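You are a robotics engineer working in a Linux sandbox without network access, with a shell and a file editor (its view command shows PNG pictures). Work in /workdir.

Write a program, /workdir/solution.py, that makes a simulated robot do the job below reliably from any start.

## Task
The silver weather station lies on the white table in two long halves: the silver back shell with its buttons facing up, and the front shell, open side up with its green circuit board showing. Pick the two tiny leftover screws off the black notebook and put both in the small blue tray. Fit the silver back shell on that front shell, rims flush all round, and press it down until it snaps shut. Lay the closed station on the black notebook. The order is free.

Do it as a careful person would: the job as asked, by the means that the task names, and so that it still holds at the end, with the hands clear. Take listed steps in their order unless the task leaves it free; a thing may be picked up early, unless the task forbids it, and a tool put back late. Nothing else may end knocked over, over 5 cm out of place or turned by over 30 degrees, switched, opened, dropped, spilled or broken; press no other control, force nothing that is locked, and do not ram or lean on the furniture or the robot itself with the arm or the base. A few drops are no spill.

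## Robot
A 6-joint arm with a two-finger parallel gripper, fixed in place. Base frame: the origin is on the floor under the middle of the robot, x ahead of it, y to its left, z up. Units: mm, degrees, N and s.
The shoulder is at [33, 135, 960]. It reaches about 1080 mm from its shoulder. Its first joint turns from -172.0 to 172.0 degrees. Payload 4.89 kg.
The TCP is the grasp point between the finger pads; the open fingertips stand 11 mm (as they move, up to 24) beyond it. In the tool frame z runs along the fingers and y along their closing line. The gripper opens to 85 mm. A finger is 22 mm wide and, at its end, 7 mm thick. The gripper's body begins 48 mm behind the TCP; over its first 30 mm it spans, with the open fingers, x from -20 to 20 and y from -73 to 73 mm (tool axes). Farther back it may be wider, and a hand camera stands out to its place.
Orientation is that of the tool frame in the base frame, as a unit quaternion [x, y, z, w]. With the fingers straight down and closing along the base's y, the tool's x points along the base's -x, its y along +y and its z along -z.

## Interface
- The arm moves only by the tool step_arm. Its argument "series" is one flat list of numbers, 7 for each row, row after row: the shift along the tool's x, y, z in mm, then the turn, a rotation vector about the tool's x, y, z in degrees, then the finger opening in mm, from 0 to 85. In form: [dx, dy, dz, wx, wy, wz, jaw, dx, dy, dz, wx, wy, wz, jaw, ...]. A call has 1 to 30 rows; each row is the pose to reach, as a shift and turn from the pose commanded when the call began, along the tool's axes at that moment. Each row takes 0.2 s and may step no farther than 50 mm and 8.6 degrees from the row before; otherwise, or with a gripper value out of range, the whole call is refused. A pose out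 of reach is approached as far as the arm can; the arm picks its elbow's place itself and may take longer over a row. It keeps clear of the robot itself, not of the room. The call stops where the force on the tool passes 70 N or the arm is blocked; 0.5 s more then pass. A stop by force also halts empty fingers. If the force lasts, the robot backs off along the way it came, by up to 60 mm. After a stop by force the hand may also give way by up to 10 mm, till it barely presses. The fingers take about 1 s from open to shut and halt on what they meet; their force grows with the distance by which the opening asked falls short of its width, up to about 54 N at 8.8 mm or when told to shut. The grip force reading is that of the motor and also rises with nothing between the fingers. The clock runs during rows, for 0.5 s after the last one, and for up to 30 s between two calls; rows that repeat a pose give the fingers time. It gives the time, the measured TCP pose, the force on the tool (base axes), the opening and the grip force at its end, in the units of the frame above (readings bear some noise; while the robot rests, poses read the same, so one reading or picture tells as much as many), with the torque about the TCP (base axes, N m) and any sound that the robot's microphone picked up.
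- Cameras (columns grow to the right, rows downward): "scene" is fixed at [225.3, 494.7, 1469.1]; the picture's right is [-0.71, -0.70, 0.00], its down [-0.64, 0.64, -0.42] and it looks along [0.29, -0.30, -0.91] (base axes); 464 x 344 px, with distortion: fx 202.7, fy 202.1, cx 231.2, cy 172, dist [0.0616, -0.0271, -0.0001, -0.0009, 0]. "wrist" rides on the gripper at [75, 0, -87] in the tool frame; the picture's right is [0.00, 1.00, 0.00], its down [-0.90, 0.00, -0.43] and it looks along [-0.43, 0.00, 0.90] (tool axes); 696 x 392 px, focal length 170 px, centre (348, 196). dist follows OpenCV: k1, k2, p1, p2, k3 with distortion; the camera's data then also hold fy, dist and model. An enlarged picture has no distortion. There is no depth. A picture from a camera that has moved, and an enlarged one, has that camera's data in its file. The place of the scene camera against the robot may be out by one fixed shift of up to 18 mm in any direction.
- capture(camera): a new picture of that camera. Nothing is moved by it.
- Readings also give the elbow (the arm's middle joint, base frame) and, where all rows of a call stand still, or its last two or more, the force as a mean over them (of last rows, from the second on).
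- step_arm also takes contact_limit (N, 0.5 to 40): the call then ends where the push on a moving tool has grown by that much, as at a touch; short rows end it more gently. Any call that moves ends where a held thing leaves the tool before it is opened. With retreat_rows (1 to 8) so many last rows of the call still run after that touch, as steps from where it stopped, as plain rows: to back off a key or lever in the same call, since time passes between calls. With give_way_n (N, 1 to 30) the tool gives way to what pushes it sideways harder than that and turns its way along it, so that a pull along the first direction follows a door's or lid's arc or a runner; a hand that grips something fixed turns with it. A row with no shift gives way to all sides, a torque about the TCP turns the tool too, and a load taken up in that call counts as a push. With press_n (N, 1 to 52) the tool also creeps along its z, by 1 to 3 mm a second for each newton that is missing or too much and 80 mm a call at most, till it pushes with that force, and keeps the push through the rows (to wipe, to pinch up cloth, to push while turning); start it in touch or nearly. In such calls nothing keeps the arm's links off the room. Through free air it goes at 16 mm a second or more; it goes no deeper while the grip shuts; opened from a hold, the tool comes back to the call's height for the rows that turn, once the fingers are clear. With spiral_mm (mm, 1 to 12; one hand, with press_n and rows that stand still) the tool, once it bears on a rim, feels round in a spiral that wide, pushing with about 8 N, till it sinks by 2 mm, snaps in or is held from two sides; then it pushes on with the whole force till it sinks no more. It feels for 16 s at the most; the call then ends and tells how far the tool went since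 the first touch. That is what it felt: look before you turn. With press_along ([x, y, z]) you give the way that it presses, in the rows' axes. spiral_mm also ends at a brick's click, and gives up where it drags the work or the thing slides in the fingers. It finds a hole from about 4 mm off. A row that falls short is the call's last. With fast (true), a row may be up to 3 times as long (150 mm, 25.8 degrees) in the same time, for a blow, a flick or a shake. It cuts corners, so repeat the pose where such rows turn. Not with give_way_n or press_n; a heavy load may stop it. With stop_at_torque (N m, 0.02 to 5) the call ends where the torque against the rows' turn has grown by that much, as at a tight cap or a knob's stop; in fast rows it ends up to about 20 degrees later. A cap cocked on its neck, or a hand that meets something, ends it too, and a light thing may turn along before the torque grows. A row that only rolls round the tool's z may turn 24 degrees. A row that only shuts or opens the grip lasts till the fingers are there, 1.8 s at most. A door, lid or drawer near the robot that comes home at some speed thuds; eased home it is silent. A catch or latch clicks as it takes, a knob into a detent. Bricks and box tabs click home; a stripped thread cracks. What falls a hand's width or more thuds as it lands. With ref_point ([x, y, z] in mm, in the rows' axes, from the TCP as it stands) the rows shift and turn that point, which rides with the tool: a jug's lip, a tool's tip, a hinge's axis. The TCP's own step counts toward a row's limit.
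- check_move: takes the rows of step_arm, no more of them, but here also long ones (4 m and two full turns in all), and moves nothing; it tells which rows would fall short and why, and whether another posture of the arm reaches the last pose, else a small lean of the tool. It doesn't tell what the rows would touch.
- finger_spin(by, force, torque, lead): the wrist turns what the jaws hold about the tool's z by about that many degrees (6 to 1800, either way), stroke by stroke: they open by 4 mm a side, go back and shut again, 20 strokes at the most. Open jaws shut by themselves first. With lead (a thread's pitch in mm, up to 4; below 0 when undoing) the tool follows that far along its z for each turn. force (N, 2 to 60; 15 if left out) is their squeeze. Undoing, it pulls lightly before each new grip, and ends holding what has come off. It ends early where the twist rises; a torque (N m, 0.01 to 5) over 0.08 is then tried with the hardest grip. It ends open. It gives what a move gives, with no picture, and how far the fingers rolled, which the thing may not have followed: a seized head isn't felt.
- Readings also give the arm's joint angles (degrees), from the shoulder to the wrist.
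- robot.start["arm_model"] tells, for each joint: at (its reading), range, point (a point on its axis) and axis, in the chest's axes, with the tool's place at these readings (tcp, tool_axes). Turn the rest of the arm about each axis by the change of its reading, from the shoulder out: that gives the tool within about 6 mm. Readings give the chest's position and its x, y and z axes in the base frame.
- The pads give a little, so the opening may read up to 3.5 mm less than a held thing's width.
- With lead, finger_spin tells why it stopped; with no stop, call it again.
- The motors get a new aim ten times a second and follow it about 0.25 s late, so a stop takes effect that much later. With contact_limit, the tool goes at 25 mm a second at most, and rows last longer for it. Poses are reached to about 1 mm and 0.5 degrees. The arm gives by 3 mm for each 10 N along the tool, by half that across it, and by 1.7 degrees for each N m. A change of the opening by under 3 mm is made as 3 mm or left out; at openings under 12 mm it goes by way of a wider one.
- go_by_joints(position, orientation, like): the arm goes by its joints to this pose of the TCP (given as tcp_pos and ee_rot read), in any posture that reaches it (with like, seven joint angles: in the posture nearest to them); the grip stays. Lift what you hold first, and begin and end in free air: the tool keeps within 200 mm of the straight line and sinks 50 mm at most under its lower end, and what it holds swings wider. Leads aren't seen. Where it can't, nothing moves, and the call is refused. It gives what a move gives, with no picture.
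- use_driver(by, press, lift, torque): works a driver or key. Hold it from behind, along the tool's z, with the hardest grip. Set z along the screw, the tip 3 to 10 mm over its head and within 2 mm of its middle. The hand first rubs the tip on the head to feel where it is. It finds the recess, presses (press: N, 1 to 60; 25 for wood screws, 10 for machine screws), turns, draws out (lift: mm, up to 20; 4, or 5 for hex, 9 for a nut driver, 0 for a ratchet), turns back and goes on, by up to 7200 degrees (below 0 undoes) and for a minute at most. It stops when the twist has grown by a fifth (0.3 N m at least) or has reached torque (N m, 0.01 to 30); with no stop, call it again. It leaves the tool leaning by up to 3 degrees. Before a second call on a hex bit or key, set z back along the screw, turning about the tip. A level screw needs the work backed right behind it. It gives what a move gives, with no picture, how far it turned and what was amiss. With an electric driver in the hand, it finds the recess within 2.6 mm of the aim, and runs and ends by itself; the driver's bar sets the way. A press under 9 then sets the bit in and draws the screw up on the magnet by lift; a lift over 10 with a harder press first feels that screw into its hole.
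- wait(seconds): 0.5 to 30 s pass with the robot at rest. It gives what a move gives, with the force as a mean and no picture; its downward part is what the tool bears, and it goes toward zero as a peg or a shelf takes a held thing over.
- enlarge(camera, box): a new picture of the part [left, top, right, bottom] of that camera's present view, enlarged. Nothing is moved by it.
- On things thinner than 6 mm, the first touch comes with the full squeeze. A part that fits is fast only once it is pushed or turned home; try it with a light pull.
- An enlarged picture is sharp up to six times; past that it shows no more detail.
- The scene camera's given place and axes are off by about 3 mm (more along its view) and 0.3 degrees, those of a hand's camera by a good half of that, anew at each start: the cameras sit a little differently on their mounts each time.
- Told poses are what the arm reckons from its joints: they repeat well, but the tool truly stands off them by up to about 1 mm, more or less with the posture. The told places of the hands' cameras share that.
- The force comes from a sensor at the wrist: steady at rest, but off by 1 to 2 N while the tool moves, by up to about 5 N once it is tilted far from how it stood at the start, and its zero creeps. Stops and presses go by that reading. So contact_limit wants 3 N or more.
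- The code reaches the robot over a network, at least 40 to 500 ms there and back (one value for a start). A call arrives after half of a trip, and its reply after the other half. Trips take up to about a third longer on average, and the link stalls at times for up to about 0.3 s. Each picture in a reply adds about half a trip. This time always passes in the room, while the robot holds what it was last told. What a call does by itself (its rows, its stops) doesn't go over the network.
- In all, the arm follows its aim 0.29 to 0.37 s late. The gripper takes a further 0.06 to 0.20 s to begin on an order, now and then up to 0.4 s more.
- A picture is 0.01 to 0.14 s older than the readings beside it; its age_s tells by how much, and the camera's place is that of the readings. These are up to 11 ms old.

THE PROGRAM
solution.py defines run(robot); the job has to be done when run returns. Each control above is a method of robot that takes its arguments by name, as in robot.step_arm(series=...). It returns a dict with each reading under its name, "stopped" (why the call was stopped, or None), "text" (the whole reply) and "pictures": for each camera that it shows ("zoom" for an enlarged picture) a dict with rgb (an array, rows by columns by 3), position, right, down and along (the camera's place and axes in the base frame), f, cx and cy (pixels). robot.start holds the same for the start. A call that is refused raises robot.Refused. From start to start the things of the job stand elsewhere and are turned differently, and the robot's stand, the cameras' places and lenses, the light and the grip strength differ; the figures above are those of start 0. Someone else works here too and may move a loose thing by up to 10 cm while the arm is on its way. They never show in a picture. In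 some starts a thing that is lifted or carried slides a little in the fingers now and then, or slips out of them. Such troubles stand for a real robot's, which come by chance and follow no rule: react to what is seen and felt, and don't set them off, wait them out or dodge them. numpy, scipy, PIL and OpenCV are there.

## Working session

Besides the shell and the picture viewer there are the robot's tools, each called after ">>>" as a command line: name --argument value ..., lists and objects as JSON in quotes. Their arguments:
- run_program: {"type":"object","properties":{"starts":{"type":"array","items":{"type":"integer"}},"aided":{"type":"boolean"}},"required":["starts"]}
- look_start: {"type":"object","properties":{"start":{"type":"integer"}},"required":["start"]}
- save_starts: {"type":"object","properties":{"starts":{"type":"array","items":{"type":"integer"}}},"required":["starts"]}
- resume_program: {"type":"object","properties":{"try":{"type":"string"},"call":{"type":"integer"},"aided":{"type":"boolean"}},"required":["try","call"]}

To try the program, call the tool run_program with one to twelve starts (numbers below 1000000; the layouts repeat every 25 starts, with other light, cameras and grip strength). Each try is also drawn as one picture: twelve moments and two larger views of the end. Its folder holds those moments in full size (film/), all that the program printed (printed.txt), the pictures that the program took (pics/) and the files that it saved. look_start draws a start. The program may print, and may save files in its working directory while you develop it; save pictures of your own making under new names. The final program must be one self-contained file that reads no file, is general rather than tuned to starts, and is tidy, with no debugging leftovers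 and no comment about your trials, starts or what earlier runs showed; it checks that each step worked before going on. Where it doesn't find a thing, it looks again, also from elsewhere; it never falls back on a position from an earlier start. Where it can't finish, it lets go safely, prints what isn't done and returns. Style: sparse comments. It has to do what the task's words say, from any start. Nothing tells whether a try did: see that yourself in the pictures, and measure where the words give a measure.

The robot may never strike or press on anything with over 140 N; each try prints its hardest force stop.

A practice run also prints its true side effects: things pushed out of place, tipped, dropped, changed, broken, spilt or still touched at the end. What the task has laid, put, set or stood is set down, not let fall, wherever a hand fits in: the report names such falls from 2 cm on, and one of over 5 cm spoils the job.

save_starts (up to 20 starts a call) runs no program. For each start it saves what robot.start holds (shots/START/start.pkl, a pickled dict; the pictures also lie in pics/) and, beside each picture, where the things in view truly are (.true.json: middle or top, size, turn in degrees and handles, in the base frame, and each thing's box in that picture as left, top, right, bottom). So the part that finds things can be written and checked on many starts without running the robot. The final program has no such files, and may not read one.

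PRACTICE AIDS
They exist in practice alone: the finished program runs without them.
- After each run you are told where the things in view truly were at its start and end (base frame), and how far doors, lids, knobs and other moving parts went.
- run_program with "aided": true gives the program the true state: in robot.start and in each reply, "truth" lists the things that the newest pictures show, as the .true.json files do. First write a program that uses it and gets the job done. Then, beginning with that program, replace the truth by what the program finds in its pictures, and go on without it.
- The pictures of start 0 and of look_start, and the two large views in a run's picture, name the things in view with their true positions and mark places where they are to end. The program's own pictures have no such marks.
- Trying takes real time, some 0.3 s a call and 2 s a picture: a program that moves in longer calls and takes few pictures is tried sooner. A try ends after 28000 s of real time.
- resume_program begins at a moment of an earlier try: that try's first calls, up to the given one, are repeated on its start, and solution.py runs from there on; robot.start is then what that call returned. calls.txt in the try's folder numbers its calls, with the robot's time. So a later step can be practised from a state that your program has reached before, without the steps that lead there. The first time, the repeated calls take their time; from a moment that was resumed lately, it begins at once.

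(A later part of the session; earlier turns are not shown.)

View /workdir/pics/a.png

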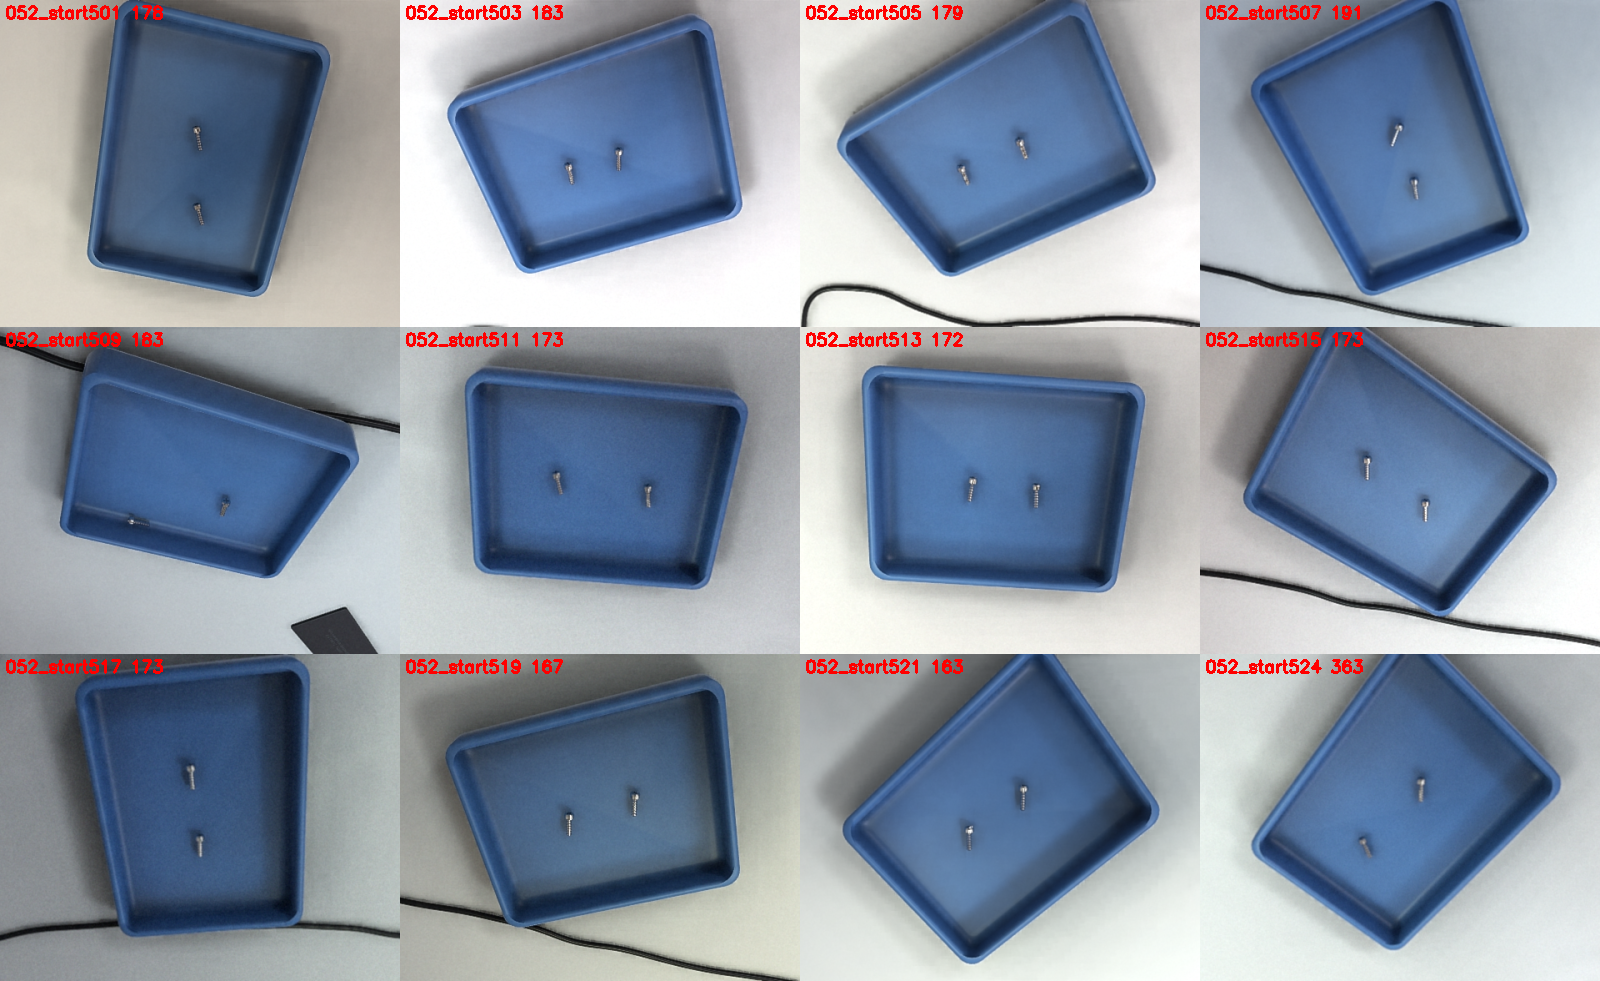

